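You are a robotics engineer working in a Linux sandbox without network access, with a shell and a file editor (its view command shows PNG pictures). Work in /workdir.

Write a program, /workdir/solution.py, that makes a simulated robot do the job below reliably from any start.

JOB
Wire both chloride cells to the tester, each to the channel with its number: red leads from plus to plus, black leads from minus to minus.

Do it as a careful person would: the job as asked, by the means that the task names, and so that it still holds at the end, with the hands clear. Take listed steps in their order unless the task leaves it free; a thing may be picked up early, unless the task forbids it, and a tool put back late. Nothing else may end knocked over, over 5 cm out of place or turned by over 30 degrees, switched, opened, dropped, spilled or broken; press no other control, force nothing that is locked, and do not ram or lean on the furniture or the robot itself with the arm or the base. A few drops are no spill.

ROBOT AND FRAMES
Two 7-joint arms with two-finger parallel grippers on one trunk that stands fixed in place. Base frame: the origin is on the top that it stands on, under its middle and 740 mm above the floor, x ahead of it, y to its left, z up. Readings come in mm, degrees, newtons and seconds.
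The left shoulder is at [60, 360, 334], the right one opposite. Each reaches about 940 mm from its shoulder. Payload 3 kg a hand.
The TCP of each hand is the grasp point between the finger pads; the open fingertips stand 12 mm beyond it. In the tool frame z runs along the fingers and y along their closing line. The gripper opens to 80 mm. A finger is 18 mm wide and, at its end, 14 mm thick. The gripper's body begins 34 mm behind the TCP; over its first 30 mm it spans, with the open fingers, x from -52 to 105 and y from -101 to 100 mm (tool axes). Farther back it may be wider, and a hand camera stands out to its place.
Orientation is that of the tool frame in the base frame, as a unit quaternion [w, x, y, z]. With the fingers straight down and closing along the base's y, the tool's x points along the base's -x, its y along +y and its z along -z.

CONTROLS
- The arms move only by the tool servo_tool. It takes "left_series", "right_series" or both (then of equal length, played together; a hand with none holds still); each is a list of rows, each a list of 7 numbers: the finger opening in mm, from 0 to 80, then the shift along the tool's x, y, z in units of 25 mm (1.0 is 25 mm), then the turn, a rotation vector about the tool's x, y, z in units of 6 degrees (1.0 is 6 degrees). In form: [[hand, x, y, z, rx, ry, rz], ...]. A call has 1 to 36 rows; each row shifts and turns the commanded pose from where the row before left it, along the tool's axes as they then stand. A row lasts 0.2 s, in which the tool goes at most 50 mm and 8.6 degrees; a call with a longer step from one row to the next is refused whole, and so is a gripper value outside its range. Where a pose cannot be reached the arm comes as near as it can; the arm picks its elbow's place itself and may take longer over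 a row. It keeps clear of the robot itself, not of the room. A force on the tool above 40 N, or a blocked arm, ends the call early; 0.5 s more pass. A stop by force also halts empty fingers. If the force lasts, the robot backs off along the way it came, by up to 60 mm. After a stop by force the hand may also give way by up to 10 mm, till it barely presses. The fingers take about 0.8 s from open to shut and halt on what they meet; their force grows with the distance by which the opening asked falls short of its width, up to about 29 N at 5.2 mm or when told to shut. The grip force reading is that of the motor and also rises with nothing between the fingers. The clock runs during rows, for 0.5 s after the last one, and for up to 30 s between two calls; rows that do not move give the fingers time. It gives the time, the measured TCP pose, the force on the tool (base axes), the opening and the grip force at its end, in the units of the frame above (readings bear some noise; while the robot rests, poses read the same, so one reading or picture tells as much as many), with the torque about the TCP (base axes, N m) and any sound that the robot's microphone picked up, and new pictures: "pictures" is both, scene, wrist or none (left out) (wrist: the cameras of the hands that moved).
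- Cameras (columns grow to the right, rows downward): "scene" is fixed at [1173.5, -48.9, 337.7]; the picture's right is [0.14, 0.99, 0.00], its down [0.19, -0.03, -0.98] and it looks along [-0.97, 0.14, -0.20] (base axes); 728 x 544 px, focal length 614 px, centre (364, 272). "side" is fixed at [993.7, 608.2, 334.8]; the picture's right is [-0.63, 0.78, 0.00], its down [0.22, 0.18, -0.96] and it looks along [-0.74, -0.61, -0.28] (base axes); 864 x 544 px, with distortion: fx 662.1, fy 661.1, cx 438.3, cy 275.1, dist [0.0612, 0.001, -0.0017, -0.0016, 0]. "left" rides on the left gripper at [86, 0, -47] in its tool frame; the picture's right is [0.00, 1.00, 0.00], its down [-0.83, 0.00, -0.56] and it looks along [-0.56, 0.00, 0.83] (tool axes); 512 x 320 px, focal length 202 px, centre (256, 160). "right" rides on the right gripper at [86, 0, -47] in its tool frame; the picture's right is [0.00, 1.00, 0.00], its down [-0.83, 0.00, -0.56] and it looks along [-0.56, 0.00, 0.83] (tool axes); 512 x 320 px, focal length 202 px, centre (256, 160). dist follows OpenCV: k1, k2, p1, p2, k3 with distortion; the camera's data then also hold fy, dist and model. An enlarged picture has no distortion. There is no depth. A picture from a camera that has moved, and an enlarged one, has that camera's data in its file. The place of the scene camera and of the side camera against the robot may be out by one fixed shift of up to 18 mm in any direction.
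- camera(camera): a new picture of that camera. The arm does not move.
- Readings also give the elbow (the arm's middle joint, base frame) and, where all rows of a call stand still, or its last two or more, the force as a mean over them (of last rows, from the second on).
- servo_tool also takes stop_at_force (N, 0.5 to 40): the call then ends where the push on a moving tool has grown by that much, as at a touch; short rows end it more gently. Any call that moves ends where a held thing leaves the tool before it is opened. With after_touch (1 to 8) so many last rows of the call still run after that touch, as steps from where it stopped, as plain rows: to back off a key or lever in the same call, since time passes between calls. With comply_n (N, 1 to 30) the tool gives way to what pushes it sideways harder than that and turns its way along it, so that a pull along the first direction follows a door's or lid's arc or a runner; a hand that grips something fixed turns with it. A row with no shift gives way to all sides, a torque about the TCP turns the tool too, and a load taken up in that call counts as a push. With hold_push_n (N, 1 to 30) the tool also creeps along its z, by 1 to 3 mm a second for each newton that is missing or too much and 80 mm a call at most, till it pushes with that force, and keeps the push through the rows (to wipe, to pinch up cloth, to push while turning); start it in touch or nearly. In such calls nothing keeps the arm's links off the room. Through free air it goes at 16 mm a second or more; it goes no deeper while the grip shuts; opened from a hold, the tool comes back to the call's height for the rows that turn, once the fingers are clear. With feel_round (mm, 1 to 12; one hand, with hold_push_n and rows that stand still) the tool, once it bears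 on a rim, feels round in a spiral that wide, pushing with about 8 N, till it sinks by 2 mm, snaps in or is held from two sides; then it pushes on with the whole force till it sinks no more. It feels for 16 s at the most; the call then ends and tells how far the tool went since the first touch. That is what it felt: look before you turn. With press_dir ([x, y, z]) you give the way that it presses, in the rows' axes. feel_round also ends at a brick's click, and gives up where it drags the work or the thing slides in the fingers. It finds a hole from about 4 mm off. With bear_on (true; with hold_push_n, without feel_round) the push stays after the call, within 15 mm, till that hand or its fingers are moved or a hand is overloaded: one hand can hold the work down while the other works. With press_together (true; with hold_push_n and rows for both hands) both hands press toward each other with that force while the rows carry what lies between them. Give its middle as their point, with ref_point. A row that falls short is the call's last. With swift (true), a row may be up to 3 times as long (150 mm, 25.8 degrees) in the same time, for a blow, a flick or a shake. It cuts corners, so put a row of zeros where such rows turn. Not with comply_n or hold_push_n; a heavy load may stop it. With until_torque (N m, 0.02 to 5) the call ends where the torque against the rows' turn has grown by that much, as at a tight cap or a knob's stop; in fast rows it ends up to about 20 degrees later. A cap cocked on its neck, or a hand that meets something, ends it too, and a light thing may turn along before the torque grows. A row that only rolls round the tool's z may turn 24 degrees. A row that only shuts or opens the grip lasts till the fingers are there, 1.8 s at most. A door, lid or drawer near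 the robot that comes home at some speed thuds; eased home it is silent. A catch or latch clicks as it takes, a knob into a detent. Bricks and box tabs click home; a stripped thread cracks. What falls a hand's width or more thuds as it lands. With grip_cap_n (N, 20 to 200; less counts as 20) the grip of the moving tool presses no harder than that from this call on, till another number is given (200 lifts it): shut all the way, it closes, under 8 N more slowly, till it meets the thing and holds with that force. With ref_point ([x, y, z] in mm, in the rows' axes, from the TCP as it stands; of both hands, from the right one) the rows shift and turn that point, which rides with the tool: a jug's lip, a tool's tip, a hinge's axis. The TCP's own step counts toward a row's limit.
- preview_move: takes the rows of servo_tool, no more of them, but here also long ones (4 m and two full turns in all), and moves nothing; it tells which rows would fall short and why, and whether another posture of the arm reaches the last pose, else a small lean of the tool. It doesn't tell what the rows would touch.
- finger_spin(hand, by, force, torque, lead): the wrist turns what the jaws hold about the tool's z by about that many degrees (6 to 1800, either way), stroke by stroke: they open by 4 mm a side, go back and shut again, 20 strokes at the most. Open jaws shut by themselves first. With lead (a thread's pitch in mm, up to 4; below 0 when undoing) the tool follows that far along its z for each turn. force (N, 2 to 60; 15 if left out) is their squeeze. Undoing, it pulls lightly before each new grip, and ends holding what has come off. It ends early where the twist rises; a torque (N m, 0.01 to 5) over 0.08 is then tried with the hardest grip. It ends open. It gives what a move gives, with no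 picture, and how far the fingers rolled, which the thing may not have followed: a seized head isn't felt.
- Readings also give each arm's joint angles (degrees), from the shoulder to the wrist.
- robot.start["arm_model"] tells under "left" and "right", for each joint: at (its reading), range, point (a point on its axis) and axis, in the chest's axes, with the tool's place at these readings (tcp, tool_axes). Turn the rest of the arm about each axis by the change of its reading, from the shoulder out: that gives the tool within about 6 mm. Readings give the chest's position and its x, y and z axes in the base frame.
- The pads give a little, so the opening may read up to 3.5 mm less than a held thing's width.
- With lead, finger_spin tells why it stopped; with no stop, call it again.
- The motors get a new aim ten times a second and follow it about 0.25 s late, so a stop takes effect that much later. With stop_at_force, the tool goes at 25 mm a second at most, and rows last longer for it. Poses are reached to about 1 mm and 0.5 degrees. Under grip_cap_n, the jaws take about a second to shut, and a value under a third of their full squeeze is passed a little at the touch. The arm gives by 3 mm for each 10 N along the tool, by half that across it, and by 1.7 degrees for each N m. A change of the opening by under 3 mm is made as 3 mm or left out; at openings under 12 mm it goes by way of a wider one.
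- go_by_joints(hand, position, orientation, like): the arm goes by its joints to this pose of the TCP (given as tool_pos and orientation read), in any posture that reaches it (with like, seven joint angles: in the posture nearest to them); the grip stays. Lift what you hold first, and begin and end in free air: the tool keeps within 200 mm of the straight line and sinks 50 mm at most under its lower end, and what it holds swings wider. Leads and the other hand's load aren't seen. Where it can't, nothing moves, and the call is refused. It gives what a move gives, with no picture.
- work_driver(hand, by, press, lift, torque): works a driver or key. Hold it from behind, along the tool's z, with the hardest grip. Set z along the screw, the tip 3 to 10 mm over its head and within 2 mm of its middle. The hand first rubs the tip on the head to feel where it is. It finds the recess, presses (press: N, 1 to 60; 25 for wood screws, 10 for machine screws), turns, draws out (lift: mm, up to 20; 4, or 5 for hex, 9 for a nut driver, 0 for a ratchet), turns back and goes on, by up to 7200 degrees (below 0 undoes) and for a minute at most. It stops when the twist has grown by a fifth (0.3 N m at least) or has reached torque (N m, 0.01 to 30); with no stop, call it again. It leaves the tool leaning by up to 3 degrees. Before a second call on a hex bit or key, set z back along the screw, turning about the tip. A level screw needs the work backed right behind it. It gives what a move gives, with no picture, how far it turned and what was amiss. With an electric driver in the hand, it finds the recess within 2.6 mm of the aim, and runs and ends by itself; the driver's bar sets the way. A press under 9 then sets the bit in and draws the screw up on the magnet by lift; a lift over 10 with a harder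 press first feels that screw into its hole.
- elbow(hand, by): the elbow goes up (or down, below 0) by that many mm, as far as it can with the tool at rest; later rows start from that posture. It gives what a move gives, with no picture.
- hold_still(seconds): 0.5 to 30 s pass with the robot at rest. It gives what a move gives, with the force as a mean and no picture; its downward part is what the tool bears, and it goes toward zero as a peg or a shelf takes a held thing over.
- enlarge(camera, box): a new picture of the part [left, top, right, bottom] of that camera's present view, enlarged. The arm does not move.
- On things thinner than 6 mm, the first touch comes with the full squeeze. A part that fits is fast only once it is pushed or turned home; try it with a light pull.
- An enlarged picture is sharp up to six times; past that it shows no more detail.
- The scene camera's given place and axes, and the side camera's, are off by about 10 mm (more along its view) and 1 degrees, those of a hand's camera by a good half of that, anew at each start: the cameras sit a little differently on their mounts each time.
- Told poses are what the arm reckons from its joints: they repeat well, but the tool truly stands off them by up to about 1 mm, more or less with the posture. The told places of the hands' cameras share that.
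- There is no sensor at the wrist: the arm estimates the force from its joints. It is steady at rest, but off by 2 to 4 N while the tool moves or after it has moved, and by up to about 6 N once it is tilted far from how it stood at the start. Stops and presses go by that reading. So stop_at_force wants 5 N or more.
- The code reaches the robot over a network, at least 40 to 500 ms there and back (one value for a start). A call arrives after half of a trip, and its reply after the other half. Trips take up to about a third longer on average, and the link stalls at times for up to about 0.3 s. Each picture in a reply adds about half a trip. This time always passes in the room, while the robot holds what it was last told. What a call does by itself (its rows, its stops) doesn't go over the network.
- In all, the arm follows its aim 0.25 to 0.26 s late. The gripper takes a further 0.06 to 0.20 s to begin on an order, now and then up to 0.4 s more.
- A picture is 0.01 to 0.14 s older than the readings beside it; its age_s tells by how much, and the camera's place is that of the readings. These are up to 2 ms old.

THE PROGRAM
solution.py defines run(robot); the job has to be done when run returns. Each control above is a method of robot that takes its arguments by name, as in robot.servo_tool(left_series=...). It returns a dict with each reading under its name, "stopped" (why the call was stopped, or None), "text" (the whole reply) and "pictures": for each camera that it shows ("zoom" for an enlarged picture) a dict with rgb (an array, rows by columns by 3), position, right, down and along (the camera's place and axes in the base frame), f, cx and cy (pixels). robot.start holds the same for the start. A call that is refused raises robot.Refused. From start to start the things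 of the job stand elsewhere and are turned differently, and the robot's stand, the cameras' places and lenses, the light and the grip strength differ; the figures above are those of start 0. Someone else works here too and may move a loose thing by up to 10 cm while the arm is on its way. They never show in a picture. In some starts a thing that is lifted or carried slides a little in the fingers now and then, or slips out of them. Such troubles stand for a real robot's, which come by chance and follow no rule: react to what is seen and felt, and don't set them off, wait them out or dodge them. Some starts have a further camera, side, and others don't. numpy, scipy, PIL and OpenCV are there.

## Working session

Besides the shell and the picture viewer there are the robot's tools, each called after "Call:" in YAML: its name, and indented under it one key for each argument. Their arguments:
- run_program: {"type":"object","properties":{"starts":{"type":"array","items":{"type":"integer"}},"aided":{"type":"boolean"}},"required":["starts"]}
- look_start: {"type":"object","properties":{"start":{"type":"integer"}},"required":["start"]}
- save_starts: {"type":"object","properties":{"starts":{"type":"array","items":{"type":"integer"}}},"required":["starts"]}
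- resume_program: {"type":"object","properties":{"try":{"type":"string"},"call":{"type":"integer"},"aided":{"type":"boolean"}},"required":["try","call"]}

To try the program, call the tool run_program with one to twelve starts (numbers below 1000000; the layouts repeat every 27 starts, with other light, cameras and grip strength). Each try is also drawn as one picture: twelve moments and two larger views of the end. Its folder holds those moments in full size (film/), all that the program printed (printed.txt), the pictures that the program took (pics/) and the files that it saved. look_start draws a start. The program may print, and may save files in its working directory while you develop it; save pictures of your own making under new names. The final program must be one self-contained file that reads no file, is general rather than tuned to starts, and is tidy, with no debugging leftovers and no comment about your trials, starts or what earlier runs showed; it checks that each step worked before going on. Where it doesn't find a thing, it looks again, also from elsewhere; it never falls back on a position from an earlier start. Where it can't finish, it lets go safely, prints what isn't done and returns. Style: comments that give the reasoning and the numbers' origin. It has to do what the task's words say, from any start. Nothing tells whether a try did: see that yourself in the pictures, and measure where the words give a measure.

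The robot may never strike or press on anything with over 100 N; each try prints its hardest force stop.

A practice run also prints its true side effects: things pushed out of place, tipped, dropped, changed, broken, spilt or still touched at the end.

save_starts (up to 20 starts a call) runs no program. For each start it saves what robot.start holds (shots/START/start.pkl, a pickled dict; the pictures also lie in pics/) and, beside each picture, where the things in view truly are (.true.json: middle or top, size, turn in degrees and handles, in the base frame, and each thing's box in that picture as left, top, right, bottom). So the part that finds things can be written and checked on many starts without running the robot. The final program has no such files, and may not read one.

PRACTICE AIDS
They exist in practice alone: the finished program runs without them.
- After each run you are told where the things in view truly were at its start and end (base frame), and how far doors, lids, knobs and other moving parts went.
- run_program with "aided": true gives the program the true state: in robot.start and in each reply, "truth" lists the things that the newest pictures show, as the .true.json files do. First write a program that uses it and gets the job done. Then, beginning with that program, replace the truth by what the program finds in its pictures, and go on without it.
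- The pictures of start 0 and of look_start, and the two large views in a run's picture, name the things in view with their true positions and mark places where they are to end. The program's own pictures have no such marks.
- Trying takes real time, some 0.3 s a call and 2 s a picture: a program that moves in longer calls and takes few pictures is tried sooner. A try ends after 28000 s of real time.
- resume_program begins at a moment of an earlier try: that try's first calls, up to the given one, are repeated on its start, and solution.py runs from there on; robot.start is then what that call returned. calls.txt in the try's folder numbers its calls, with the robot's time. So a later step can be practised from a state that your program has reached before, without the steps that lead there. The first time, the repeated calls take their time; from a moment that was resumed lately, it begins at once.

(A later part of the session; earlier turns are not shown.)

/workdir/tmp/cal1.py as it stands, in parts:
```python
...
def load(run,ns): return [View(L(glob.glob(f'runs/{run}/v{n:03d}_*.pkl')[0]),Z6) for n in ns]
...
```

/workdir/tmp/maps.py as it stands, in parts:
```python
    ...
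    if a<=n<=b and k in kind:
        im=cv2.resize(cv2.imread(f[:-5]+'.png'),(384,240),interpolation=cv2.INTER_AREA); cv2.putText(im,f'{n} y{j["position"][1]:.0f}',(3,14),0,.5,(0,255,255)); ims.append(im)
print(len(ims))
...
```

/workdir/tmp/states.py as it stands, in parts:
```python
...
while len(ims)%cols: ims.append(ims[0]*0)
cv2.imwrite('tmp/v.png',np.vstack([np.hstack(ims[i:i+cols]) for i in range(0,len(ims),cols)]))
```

Call:
run_program:
  starts: [1036,1037,1038,1047,1048,1049,1050,1051,1054,1055,1057,1058]

```text
start 1036: the program ran to its end; ended at 490 s after 297 calls; force stops 0; side effects: none; picture: runs/040_start1036/film.png
truly, at the start (base frame, mm): black lead middle [541.0, -295.0, 3.0]; black plug middle [485.0, -404.0, 7.0], turned 123.0 degrees; black plug middle [419.0, -300.0, 7.0], turned 123.0 degrees; red lead middle [516.0, -134.0, 3.0]; red plug middle [437.0, -227.0, 7.0], turned 109.0 degrees; red plug middle [396.0, -110.0, 7.0], turned 109.0 degrees; black lead middle [525.0, 54.0, 3.0]; black plug middle [440.0, -35.0, 7.0], turned 106.0 degrees; black plug middle [406.0, 85.0, 7.0], turned 106.0 degrees; red lead middle [620.0, 178.0, -3.0]; red plug middle [506.0, 137.0, 6.0], turned 80.0 degrees; red plug middle [527.0, 258.0, 7.0], turned 80.0 degrees; chloride cell middle [268.0, -300.0, 72.0], turned 84.0 degrees
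truly, at the end (base frame, mm): black lead middle [427.0, -253.0, 29.0]; black plug middle [338.0, -355.0, 45.0], turned 84.0 degrees; black plug middle [326.0, -149.0, 45.0], turned 90.0 degrees; red lead middle [434.0, -175.0, 22.0]; red plug middle [349.0, -261.0, 45.0], turned 84.0 degrees; red plug middle [326.0, -87.0, 45.0], turned 90.0 degrees; black lead middle [415.0, 79.0, 24.0]; black plug middle [326.0, -13.0, 45.0], turned 90.0 degrees; black plug middle [310.0, 173.0, 45.0], turned 86.0 degrees; red lead middle [413.0, 159.0, 26.0]; red plug middle [326.0, 49.0, 45.0], turned 90.0 degrees; red plug middle [316.0, 268.0, 45.0], turned 87.0 degrees; chloride cell middle [268.0, -300.0, 72.0], turned 84.0 degrees; chloride cell middle [237.0, 225.0, 72.0], turned 87.0 degrees
Both cells are wired to their channels.

start 1037: the program ran to its end; ended at 685 s after 333 calls; force stops 0; side effects: none; picture: runs/040_start1037/film.png
truly, at the start (base frame, mm): black lead middle [446.0, -546.0, 3.0]; black plug middle [323.0, -545.0, 7.0], turned 59.0 degrees; black plug middle [386.0, -439.0, 7.0], turned 59.0 degrees; red lead middle [480.0, -233.0, 3.0]; red plug middle [381.0, -304.0, 7.0], turned 96.0 degrees; red plug middle [369.0, -181.0, 7.0], turned 96.0 degrees; black lead middle [556.0, -171.0, 4.0]; black plug middle [446.0, -227.0, 6.0], turned 88.0 degrees; black plug middle [454.0, -104.0, 7.0], turned 87.0 degrees; red lead middle [450.0, 141.0, 3.0]; red plug middle [369.0, 49.0, 7.0], turned 108.0 degrees; red plug middle [330.0, 166.0, 7.0], turned 108.0 degrees; chloride cell middle [254.0, -420.0, 72.0], turned 98.0 degrees
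truly, at the end (base frame, mm): black lead middle [427.0, -347.0, 26.0]; black plug middle [336.0, -456.0, 45.0], turned 98.0 degrees; black plug middle [326.0, -249.0, 45.0], turned 90.0 degrees; red lead middle [423.0, -272.0, 23.0]; red plug middle [323.0, -362.0, 45.0], turned 98.0 degrees; red plug middle [326.0, -187.0, 45.0], turned 90.0 degrees; black lead middle [392.0, 1.0, 25.0]; black plug middle [326.0, -113.0, 45.0], turned 90.0 degrees; black plug middle [276.0, 91.0, 45.0], turned 100.0 degrees; red lead middle [375.0, 80.0, 28.0]; red plug middle [326.0, -51.0, 45.0], turned 90.0 degrees; red plug middle [259.0, 185.0, 45.0], turned 100.0 degrees; chloride cell middle [254.0, -420.0, 72.0], turned 98.0 degrees
Both cells are wired to their channels.

start 1038: the program ran to its end; ended at 600 s after 298 calls; force stops 0; side effects: none; picture: runs/040_start1038/film.png
truly, at the start (base frame, mm): black lead middle [520.0, -284.0, 3.0]; black plug middle [399.0, -307.0, 7.0], turned 71.0 degrees; black plug middle [440.0, -190.0, 7.0], turned 71.0 degrees; red lead middle [478.0, -63.0, 3.0]; red plug middle [380.0, -138.0, 7.0], turned 97.0 degrees; red plug middle [365.0, -15.0, 7.0], turned 97.0 degrees; black lead middle [489.0, 118.0, 3.0]; black plug middle [371.0, 85.0, 7.0], turned 75.0 degrees; black plug middle [403.0, 205.0, 7.0], turned 75.0 degrees; red lead middle [537.0, 377.0, 3.0]; red plug middle [452.0, 288.0, 7.0], turned 106.0 degrees; red plug middle [418.0, 408.0, 7.0], turned 106.0 degrees; chloride cell middle [264.0, 326.0, 72.0], turned 92.0 degrees
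truly, at the end (base frame, mm): black lead middle [398.0, -170.0, 25.0]; black plug middle [289.0, -263.0, 45.0], turned 78.0 degrees; black plug middle [326.0, -49.0, 45.0], turned 90.0 degrees; red lead middle [412.0, -91.0, 22.0]; red plug middle [310.0, -171.0, 45.0], turned 77.0 degrees; red plug middle [326.0, 13.0, 45.0], turned 90.0 degrees; black lead middle [429.0, 182.0, 22.0]; black plug middle [326.0, 87.0, 45.0], turned 90.0 degrees; black plug middle [342.0, 282.0, 45.0], turned 93.0 degrees; red lead middle [422.0, 261.0, 28.0]; red plug middle [326.0, 149.0, 45.0], turned 90.0 degrees; red plug middle [338.0, 377.0, 45.0], turned 92.0 degrees; chloride cell middle [264.0, 326.0, 72.0], turned 93.0 degrees
Both cells are wired to their channels.

start 1047: the program ran to its end; ended at 600 s after 310 calls; force stops 0; side effects: none; picture: runs/040_start1047/film.png
truly, at the start (base frame, mm): black lead middle [489.0, -287.0, 3.0]; black plug middle [407.0, -379.0, 7.0], turned 108.0 degrees; black plug middle [370.0, -261.0, 7.0], turned 108.0 degrees; red lead middle [532.0, -75.0, 4.0]; red plug middle [495.0, -182.0, 7.0], turned 129.0 degrees; red plug middle [413.0, -113.0, 7.0], turned 128.0 degrees; black lead middle [518.0, -79.0, 3.0]; black plug middle [404.0, -141.0, 7.0], turned 92.0 degrees; black plug middle [422.0, -8.0, 7.0], turned 85.0 degrees; red lead middle [497.0, 87.0, 3.0]; red plug middle [376.0, 72.0, 7.0], turned 67.0 degrees; red plug middle [424.0, 186.0, 7.0], turned 67.0 degrees; chloride cell middle [260.0, -423.0, 72.0], turned 106.0 degrees; chloride cell middle [199.0, 134.0, 72.0], turned 60.0 degrees
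truly, at the end (base frame, mm): black lead middle [431.0, -342.0, 23.0]; black plug middle [347.0, -456.0, 45.0], turned 101.0 degrees; black plug middle [326.0, -249.0, 45.0], turned 90.0 degrees; red lead middle [427.0, -269.0, 25.0]; red plug middle [328.0, -363.0, 45.0], turned 101.0 degrees; red plug middle [326.0, -187.0, 45.0], turned 90.0 degrees; black lead middle [396.0, -5.0, 24.0]; black plug middle [326.0, -113.0, 45.0], turned 90.0 degrees; black plug middle [281.0, 102.0, 45.0], turned 80.0 degrees; red lead middle [398.0, 71.0, 27.0]; red plug middle [326.0, -51.0, 45.0], turned 90.0 degrees; red plug middle [297.0, 196.0, 45.0], turned 81.0 degrees; chloride cell middle [263.0, -425.0, 72.0], turned 101.0 degrees
Both cells are wired to their channels.

start 1048: the program ran to its end; ended at 633 s after 314 calls; force stops 0; side effects: none; picture: runs/040_start1048/film.png
truly, at the start (base frame, mm): black lead middle [458.0, -318.0, 3.0]; black plug middle [335.0, -330.0, 7.0], turned 65.0 degrees; black plug middle [388.0, -217.0, 7.0], turned 65.0 degrees; red lead middle [526.0, -10.0, 3.0]; red plug middle [443.0, -100.0, 7.0], turned 107.0 degrees; red plug middle [407.0, 19.0, 7.0], turned 107.0 degrees; black lead middle [541.0, 177.0, 3.0]; black plug middle [445.0, 97.0, 7.0], turned 98.0 degrees; black plug middle [428.0, 223.0, 7.0], turned 98.0 degrees; red lead middle [589.0, 163.0, 1.0]; red plug middle [470.0, 169.0, 6.0], turned 58.0 degrees; red plug middle [527.0, 268.0, 7.0], turned 58.0 degrees
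truly, at the end (base frame, mm): black lead middle [353.0, -181.0, 25.0]; black plug middle [225.0, -267.0, 45.0], turned 67.0 degrees; black plug middle [326.0, -49.0, 45.0], turned 90.0 degrees; red lead middle [383.0, -103.0, 26.0]; red plug middle [263.0, -180.0, 45.0], turned 66.0 degrees; red plug middle [326.0, 13.0, 45.0], turned 90.0 degrees; black lead middle [422.0, 173.0, 23.0]; black plug middle [326.0, 87.0, 45.0], turned 90.0 degrees; black plug middle [322.0, 267.0, 45.0], turned 83.0 degrees; red lead middle [424.0, 249.0, 26.0]; red plug middle [326.0, 149.0, 45.0], turned 90.0 degrees; red plug middle [335.0, 361.0, 45.0], turned 82.0 degrees; chloride cell middle [253.0, 324.0, 72.0], turned 83.0 degrees
Both cells are wired to their channels.

start 1049: the program ran to its end; ended at 699 s after 358 calls; force stops 0; side effects: none; picture: runs/040_start1049/film.png
truly, at the start (base frame, mm): black lead middle [543.0, -405.0, 3.0]; black plug middle [436.0, -466.0, 7.0], turned 89.0 degrees; black plug middle [439.0, -342.0, 7.0], turned 89.0 degrees; red lead middle [549.0, -182.0, 3.0]; red plug middle [471.0, -281.0, 7.0], turned 113.0 degrees; red plug middle [432.0, -165.0, 7.0], turned 116.0 degrees; black lead middle [515.0, -83.0, 5.0]; black plug middle [397.0, -106.0, 7.0], turned 72.0 degrees; black plug middle [429.0, 2.0, 7.0], turned 74.0 degrees; red lead middle [528.0, 25.0, 3.0]; red plug middle [427.0, -44.0, 7.0], turned 91.0 degrees; red plug middle [418.0, 79.0, 7.0], turned 95.0 degrees; chloride cell middle [250.0, -411.0, 72.0], turned 92.0 degrees
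truly, at the end (base frame, mm): black lead middle [421.0, -351.0, 24.0]; black plug middle [327.0, -456.0, 45.0], turned 92.0 degrees; black plug middle [326.0, -249.0, 45.0], turned 90.0 degrees; red lead middle [424.0, -275.0, 23.0]; red plug middle [324.0, -361.0, 45.0], turned 92.0 degrees; red plug middle [326.0, -187.0, 45.0], turned 90.0 degrees; black lead middle [407.0, -10.0, 26.0]; black plug middle [326.0, -113.0, 45.0], turned 90.0 degrees; black plug middle [296.0, 77.0, 45.0], turned 96.0 degrees; red lead middle [394.0, 67.0, 23.0]; red plug middle [326.0, -51.0, 45.0], turned 90.0 degrees; red plug middle [286.0, 171.0, 45.0], turned 96.0 degrees; chloride cell middle [250.0, -411.0, 72.0], turned 92.0 degrees
Both cells are wired to their channels.

start 1050: the program ran to its end; ended at 575 s after 312 calls; force stops 0; side effects: none; picture: runs/040_start1050/film.png
truly, at the start (base frame, mm): black lead middle [496.0, -146.0, 3.0]; black plug middle [446.0, -261.0, 7.0], turned 127.0 degrees; black plug middle [376.0, -159.0, 7.0], turned 127.0 degrees; red lead middle [491.0, -94.0, 4.0]; red plug middle [370.0, -83.0, 7.0], turned 54.0 degrees; red plug middle [440.0, 19.0, 7.0], turned 54.0 degrees; black lead middle [511.0, 94.0, 3.0]; black plug middle [389.0, 93.0, 7.0], turned 60.0 degrees; black plug middle [451.0, 201.0, 7.0], turned 60.0 degrees; red lead middle [571.0, 335.0, 2.0]; red plug middle [473.0, 262.0, 7.0], turned 96.0 degrees; red plug middle [459.0, 385.0, 7.0], turned 96.0 degrees; chloride cell middle [270.0, 304.0, 72.0], turned 83.0 degrees
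truly, at the end (base frame, mm): black lead middle [402.0, -161.0, 23.0]; black plug middle [296.0, -259.0, 45.0], turned 84.0 degrees; black plug middle [326.0, -49.0, 45.0], turned 90.0 degrees; red lead middle [413.0, -84.0, 24.0]; red plug middle [306.0, -165.0, 45.0], turned 84.0 degrees; red plug middle [326.0, 13.0, 45.0], turned 90.0 degrees; black lead middle [433.0, 159.0, 22.0]; black plug middle [326.0, 87.0, 45.0], turned 90.0 degrees; black plug middle [340.0, 248.0, 45.0], turned 83.0 degrees; red lead middle [436.0, 240.0, 25.0]; red plug middle [326.0, 149.0, 45.0], turned 90.0 degrees; red plug middle [352.0, 342.0, 45.0], turned 83.0 degrees; chloride cell middle [270.0, 304.0, 72.0], turned 83.0 degrees
Both cells are wired to their channels.

start 1051: the program ran to its end; ended at 553 s after 328 calls; force stops 0; side effects: none; picture: runs/040_start1051/film.png
truly, at the start (base frame, mm): black lead middle [495.0, -44.0, 4.0]; black plug middle [376.0, -67.0, 7.0], turned 72.0 degrees; black plug middle [414.0, 49.0, 6.0], turned 68.0 degrees; red lead middle [472.0, 25.0, 3.0]; red plug middle [362.0, -27.0, 7.0], turned 85.0 degrees; red plug middle [372.0, 96.0, 7.0], turned 85.0 degrees; black lead middle [504.0, 224.0, 3.0]; black plug middle [382.0, 210.0, 7.0], turned 66.0 degrees; black plug middle [433.0, 323.0, 7.0], turned 66.0 degrees; red lead middle [563.0, 348.0, 3.0]; red plug middle [470.0, 268.0, 7.0], turned 100.0 degrees; red plug middle [449.0, 392.0, 7.0], turned 100.0 degrees; chloride cell middle [244.0, 408.0, 72.0], turned 88.0 degrees
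truly, at the end (base frame, mm): black lead middle [387.0, -78.0, 27.0]; black plug middle [277.0, -195.0, 45.0], turned 97.0 degrees; black plug middle [326.0, 51.0, 45.0], turned 90.0 degrees; red lead middle [387.0, -1.0, 25.0]; red plug middle [266.0, -101.0, 45.0], turned 96.0 degrees; red plug middle [326.0, 113.0, 45.0], turned 90.0 degrees; black lead middle [421.0, 274.0, 23.0]; black plug middle [326.0, 187.0, 45.0], turned 90.0 degrees; black plug middle [318.0, 358.0, 45.0], turned 88.0 degrees; red lead middle [419.0, 349.0, 26.0]; red plug middle [326.0, 249.0, 45.0], turned 90.0 degrees; red plug middle [322.0, 453.0, 45.0], turned 87.0 degrees; chloride cell middle [244.0, 408.0, 72.0], turned 88.0 degrees
Both cells are wired to their channels.

start 1054: the program ran to its end; ended at 764 s after 353 calls; force stops 0; side effects: none; picture: runs/040_start1054/film.png
truly, at the start (base frame, mm): black lead middle [470.0, -68.0, 3.0]; black plug middle [349.0, -80.0, 7.0], turned 66.0 degrees; black plug middle [402.0, 39.0, 7.0], turned 60.0 degrees; red lead middle [492.0, 72.0, 4.0]; red plug middle [414.0, -27.0, 7.0], turned 113.0 degrees; red plug middle [370.0, 105.0, 7.0], turned 104.0 degrees; black lead middle [493.0, 255.0, 3.0]; black plug middle [377.0, 215.0, 7.0], turned 78.0 degrees; black plug middle [401.0, 336.0, 7.0], turned 78.0 degrees; red lead middle [607.0, 287.0, -1.0]; red plug middle [494.0, 237.0, 7.0], turned 84.0 degrees; red plug middle [510.0, 359.0, 6.0], turned 84.0 degrees; chloride cell middle [255.0, 415.0, 72.0], turned 80.0 degrees
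truly, at the end (base frame, mm): black lead middle [367.0, -81.0, 24.0]; black plug middle [247.0, -190.0, 45.0], turned 91.0 degrees; black plug middle [326.0, 51.0, 45.0], turned 90.0 degrees; red lead middle [375.0, -7.0, 27.0]; red plug middle [245.0, -95.0, 45.0], turned 91.0 degrees; red plug middle [326.0, 113.0, 45.0], turned 89.0 degrees; black lead middle [425.0, 270.0, 22.0]; black plug middle [326.0, 187.0, 45.0], turned 90.0 degrees; black plug middle [325.0, 359.0, 45.0], turned 82.0 degrees; red lead middle [428.0, 348.0, 26.0]; red plug middle [326.0, 249.0, 45.0], turned 90.0 degrees; red plug middle [339.0, 453.0, 45.0], turned 82.0 degrees; chloride cell middle [256.0, 416.0, 72.0], turned 82.0 degrees
Both cells are wired to their channels.

start 1055: the program ran to its end; ended at 729 s after 331 calls; force stops 0; side effects: none; picture: runs/040_start1055/film.png
truly, at the start (base frame, mm): black lead middle [514.0, -317.0, 3.0]; black plug middle [457.0, -426.0, 7.0], turned 122.0 degrees; black plug middle [391.0, -321.0, 7.0], turned 122.0 degrees; red lead middle [538.0, -86.0, 4.0]; red plug middle [468.0, -188.0, 7.0], turned 118.0 degrees; red plug middle [421.0, -83.0, 7.0], turned 121.0 degrees; black lead middle [525.0, 26.0, 3.0]; black plug middle [421.0, -25.0, 7.0], turned 82.0 degrees; black plug middle [419.0, 96.0, 7.0], turned 84.0 degrees; red lead middle [518.0, 262.0, 3.0]; red plug middle [410.0, 205.0, 7.0], turned 88.0 degrees; red plug middle [415.0, 328.0, 7.0], turned 88.0 degrees; chloride cell middle [241.0, -321.0, 72.0], turned 91.0 degrees; chloride cell middle [257.0, 220.0, 72.0], turned 71.0 degrees
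truly, at the end (base frame, mm): black lead middle [415.0, -260.0, 27.0]; black plug middle [318.0, -366.0, 45.0], turned 91.0 degrees; black plug middle [326.0, -149.0, 45.0], turned 90.0 degrees; red lead middle [418.0, -188.0, 22.0]; red plug middle [316.0, -272.0, 45.0], turned 91.0 degrees; red plug middle [326.0, -87.0, 45.0], turned 90.0 degrees; black lead middle [427.0, 67.0, 22.0]; black plug middle [326.0, -13.0, 45.0], turned 90.0 degrees; black plug middle [329.0, 159.0, 45.0], turned 79.0 degrees; red lead middle [432.0, 142.0, 26.0]; red plug middle [326.0, 49.0, 45.0], turned 90.0 degrees; red plug middle [347.0, 253.0, 45.0], turned 79.0 degrees; chloride cell middle [241.0, -321.0, 72.0], turned 91.0 degrees; chloride cell middle [264.0, 220.0, 72.0], turned 79.0 degrees
Both cells are wired to their channels.

start 1057: the program ran to its end; ended at 661 s after 348 calls; force stops 0; side effects: none; picture: runs/040_start1057/film.png
truly, at the start (base frame, mm): black lead middle [568.0, -349.0, 2.0]; black plug middle [451.0, -387.0, 7.0], turned 77.0 degrees; black plug middle [478.0, -266.0, 7.0], turned 77.0 degrees; red lead middle [526.0, -106.0, 3.0]; red plug middle [466.0, -198.0, 7.0], turned 109.0 degrees; red plug middle [394.0, -101.0, 7.0], turned 113.0 degrees; black lead middle [543.0, -116.0, 4.0]; black plug middle [406.0, -134.0, 7.0], turned 72.0 degrees; black plug middle [493.0, -6.0, 7.0], turned 60.0 degrees; red lead middle [515.0, 124.0, 3.0]; red plug middle [397.0, 91.0, 7.0], turned 75.0 degrees; red plug middle [428.0, 211.0, 7.0], turned 75.0 degrees; chloride cell middle [258.0, -397.0, 72.0], turned 105.0 degrees
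truly, at the end (base frame, mm): black lead middle [434.0, -327.0, 22.0]; black plug middle [346.0, -428.0, 45.0], turned 101.0 degrees; black plug middle [326.0, -249.0, 45.0], turned 90.0 degrees; red lead middle [428.0, -255.0, 23.0]; red plug middle [327.0, -335.0, 45.0], turned 101.0 degrees; red plug middle [326.0, -187.0, 45.0], turned 90.0 degrees; black lead middle [406.0, -8.0, 27.0]; black plug middle [326.0, -113.0, 45.0], turned 90.0 degrees; black plug middle [297.0, 88.0, 45.0], turned 95.0 degrees; red lead middle [394.0, 72.0, 24.0]; red plug middle [326.0, -51.0, 45.0], turned 90.0 degrees; red plug middle [289.0, 182.0, 45.0], turned 95.0 degrees; chloride cell middle [262.0, -396.0, 72.0], turned 101.0 degrees
Both cells are wired to their channels.

start 1058: the program ran to its end; ended at 933 s after 430 calls; force stops 0; side effects: none; picture: runs/040_start1058/film.png
truly, at the start (base frame, mm): black lead middle [562.0, -106.0, 4.0]; black plug middle [472.0, -186.0, 7.0], turned 104.0 degrees; black plug middle [444.0, -68.0, 6.0], turned 97.0 degrees; red lead middle [491.0, -86.0, 3.0]; red plug middle [367.0, -88.0, 7.0], turned 60.0 degrees; red plug middle [431.0, 18.0, 7.0], turned 63.0 degrees; black lead middle [506.0, 97.0, 3.0]; black plug middle [383.0, 93.0, 7.0], turned 61.0 degrees; black plug middle [443.0, 202.0, 7.0], turned 61.0 degrees; red lead middle [559.0, 343.0, 3.0]; red plug middle [460.0, 271.0, 7.0], turned 96.0 degrees; red plug middle [448.0, 394.0, 7.0], turned 96.0 degrees; chloride cell middle [228.0, -248.0, 72.0], turned 120.0 degrees; chloride cell middle [263.0, 320.0, 72.0], turned 94.0 degrees
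truly, at the end (base frame, mm): black lead middle [408.0, -158.0, 26.0]; black plug middle [321.0, -295.0, 45.0], turned 107.0 degrees; black plug middle [327.0, -49.0, 45.0], turned 90.0 degrees; red lead middle [401.0, -103.0, 26.0]; red plug middle [295.0, -204.0, 45.0], turned 106.0 degrees; red plug middle [327.0, 13.0, 45.0], turned 90.0 degrees; black lead middle [429.0, 181.0, 22.0]; black plug middle [326.0, 87.0, 45.0], turned 90.0 degrees; black plug middle [342.0, 278.0, 45.0], turned 94.0 degrees; red lead middle [422.0, 261.0, 28.0]; red plug middle [326.0, 149.0, 45.0], turned 90.0 degrees; red plug middle [336.0, 373.0, 45.0], turned 94.0 degrees; chloride cell middle [263.0, 320.0, 72.0], turned 94.0 degrees; chloride cell middle [235.0, -271.0, 72.0], turned 106.0 degrees
connect: the fingers did not get hold of the lead
connect: the right hand was stopped: stopped in row 15 (right hand): the force on the tool changed by as much as was asked; the commanded pose now lies on the row's line, as far along as the tool got
connect: a black plug was not found
Both cells are wired to their channels.
```

```bash
cd /workdir && python - <<'E'
import glob,cv2,numpy as np,json,os
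ims=[]
for d in sorted(glob.glob('runs/040_*')):
    im=cv2.imread(sorted(glob.glob(d+'/film/*.png'))[-1]); h,w=im.shape[:2]
    im=cv2.resize(im[int(h*.36):int(h*.93),:],(500,214),interpolation=cv2.INTER_AREA)
    cv2.putText(im,d[-4:],(5,18),0,0.6,(0,255,255),2); ims.append(im)
cv2.imwrite('tmp/end040.png',np.vstack([np.hstack(ims[i:i+3]) for i in range(0,12,3)]))
fs=sorted(glob.glob('runs/040_start1058/pics/*_zoom.json'),key=lambda f:int(os.path.basename(f).split('_')[0]))
fs=[f for f in fs if json.load(open(f))['f']>560][-8:]
ims=[]
for f in fs:
    j=json.load(open(f)); im=cv2.imread(f[:-5]+'.png')[:,130:382].copy()
    cv2.putText(im,f'y{j["position"][1]:.0f}',(3,312),0,.6,(0,255,255),2); ims.append(im)
cv2.imwrite('tmp/v.png',np.vstack([np.hstack(ims[:4]),np.hstack(ims[4:])]))
E
```

```text
(no output)
```

View /workdir/tmp/v.png

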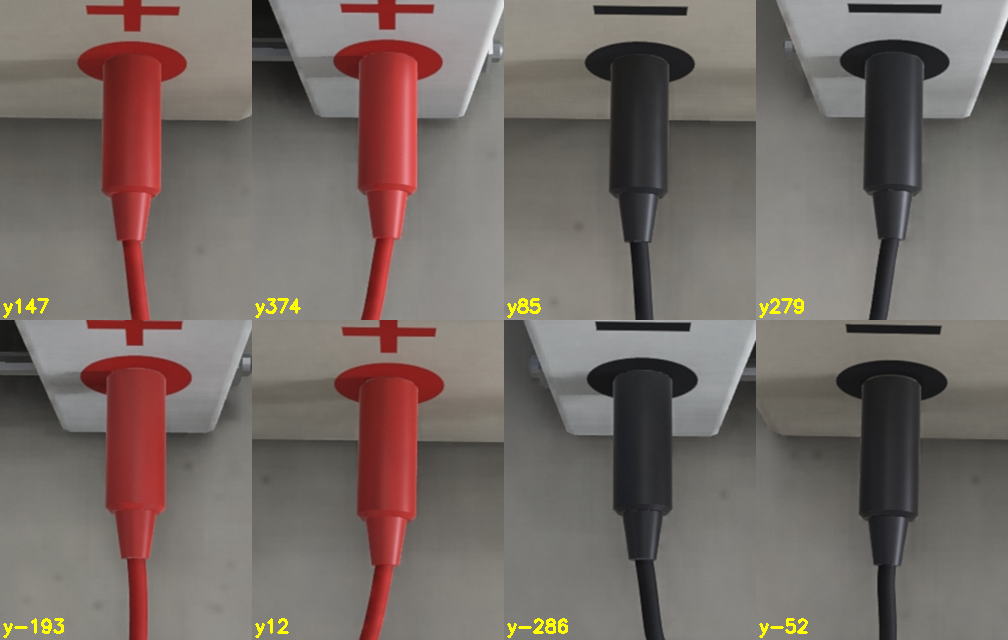

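View /workdir/tmp/end040.png

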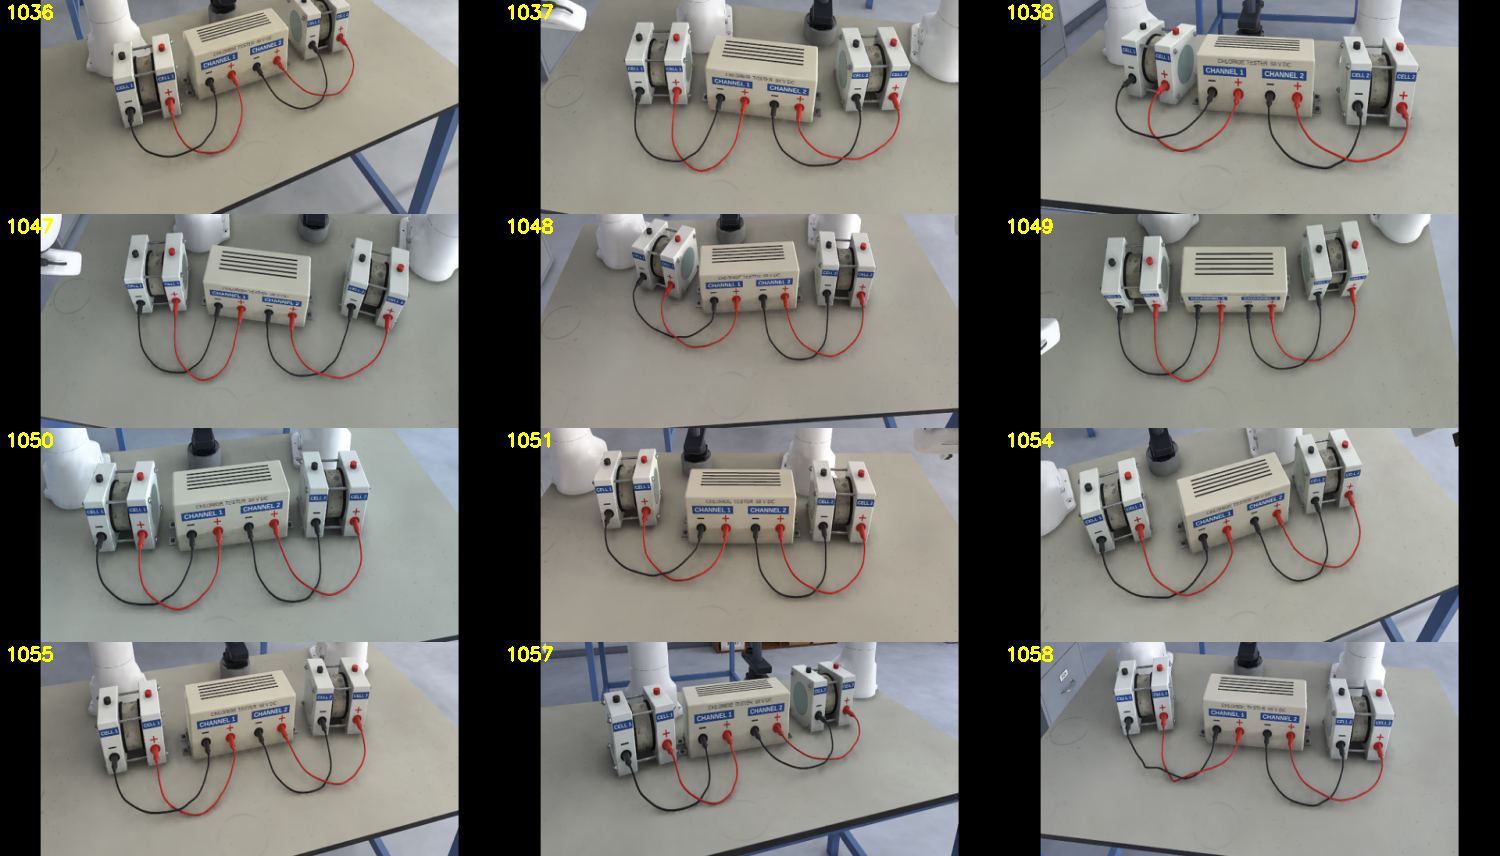

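```bash
cd /workdir && for d in runs/037_* runs/038_* runs/040_*; do cmp -s solution.py $d/solution.py || echo "differs: $d"; done; grep -c -E 'pickle|FLIP|truth|open\(' solution.py; cat runs/037_*/printed.txt runs/038_*/printed.txt runs/040_*/printed.txt | sed -E 's/the (left|right) hand was stopped: stopped in row [0-9]+ \([a-z ]+\): //' | cut -c1-60 | sort | uniq -c
```

```text
0
     36 Both cells are wired to their channels.
      1 connect: a black plug was not found
      6 connect: the fingers did not get hold of the lead
      1 connect: the force on the tool changed by as much as was ask
      4 connect: the held thing left the tool; the commanded pose is
      4 connect: the pin does not find the hole
      1 connect: the plug is not where it was seen
```

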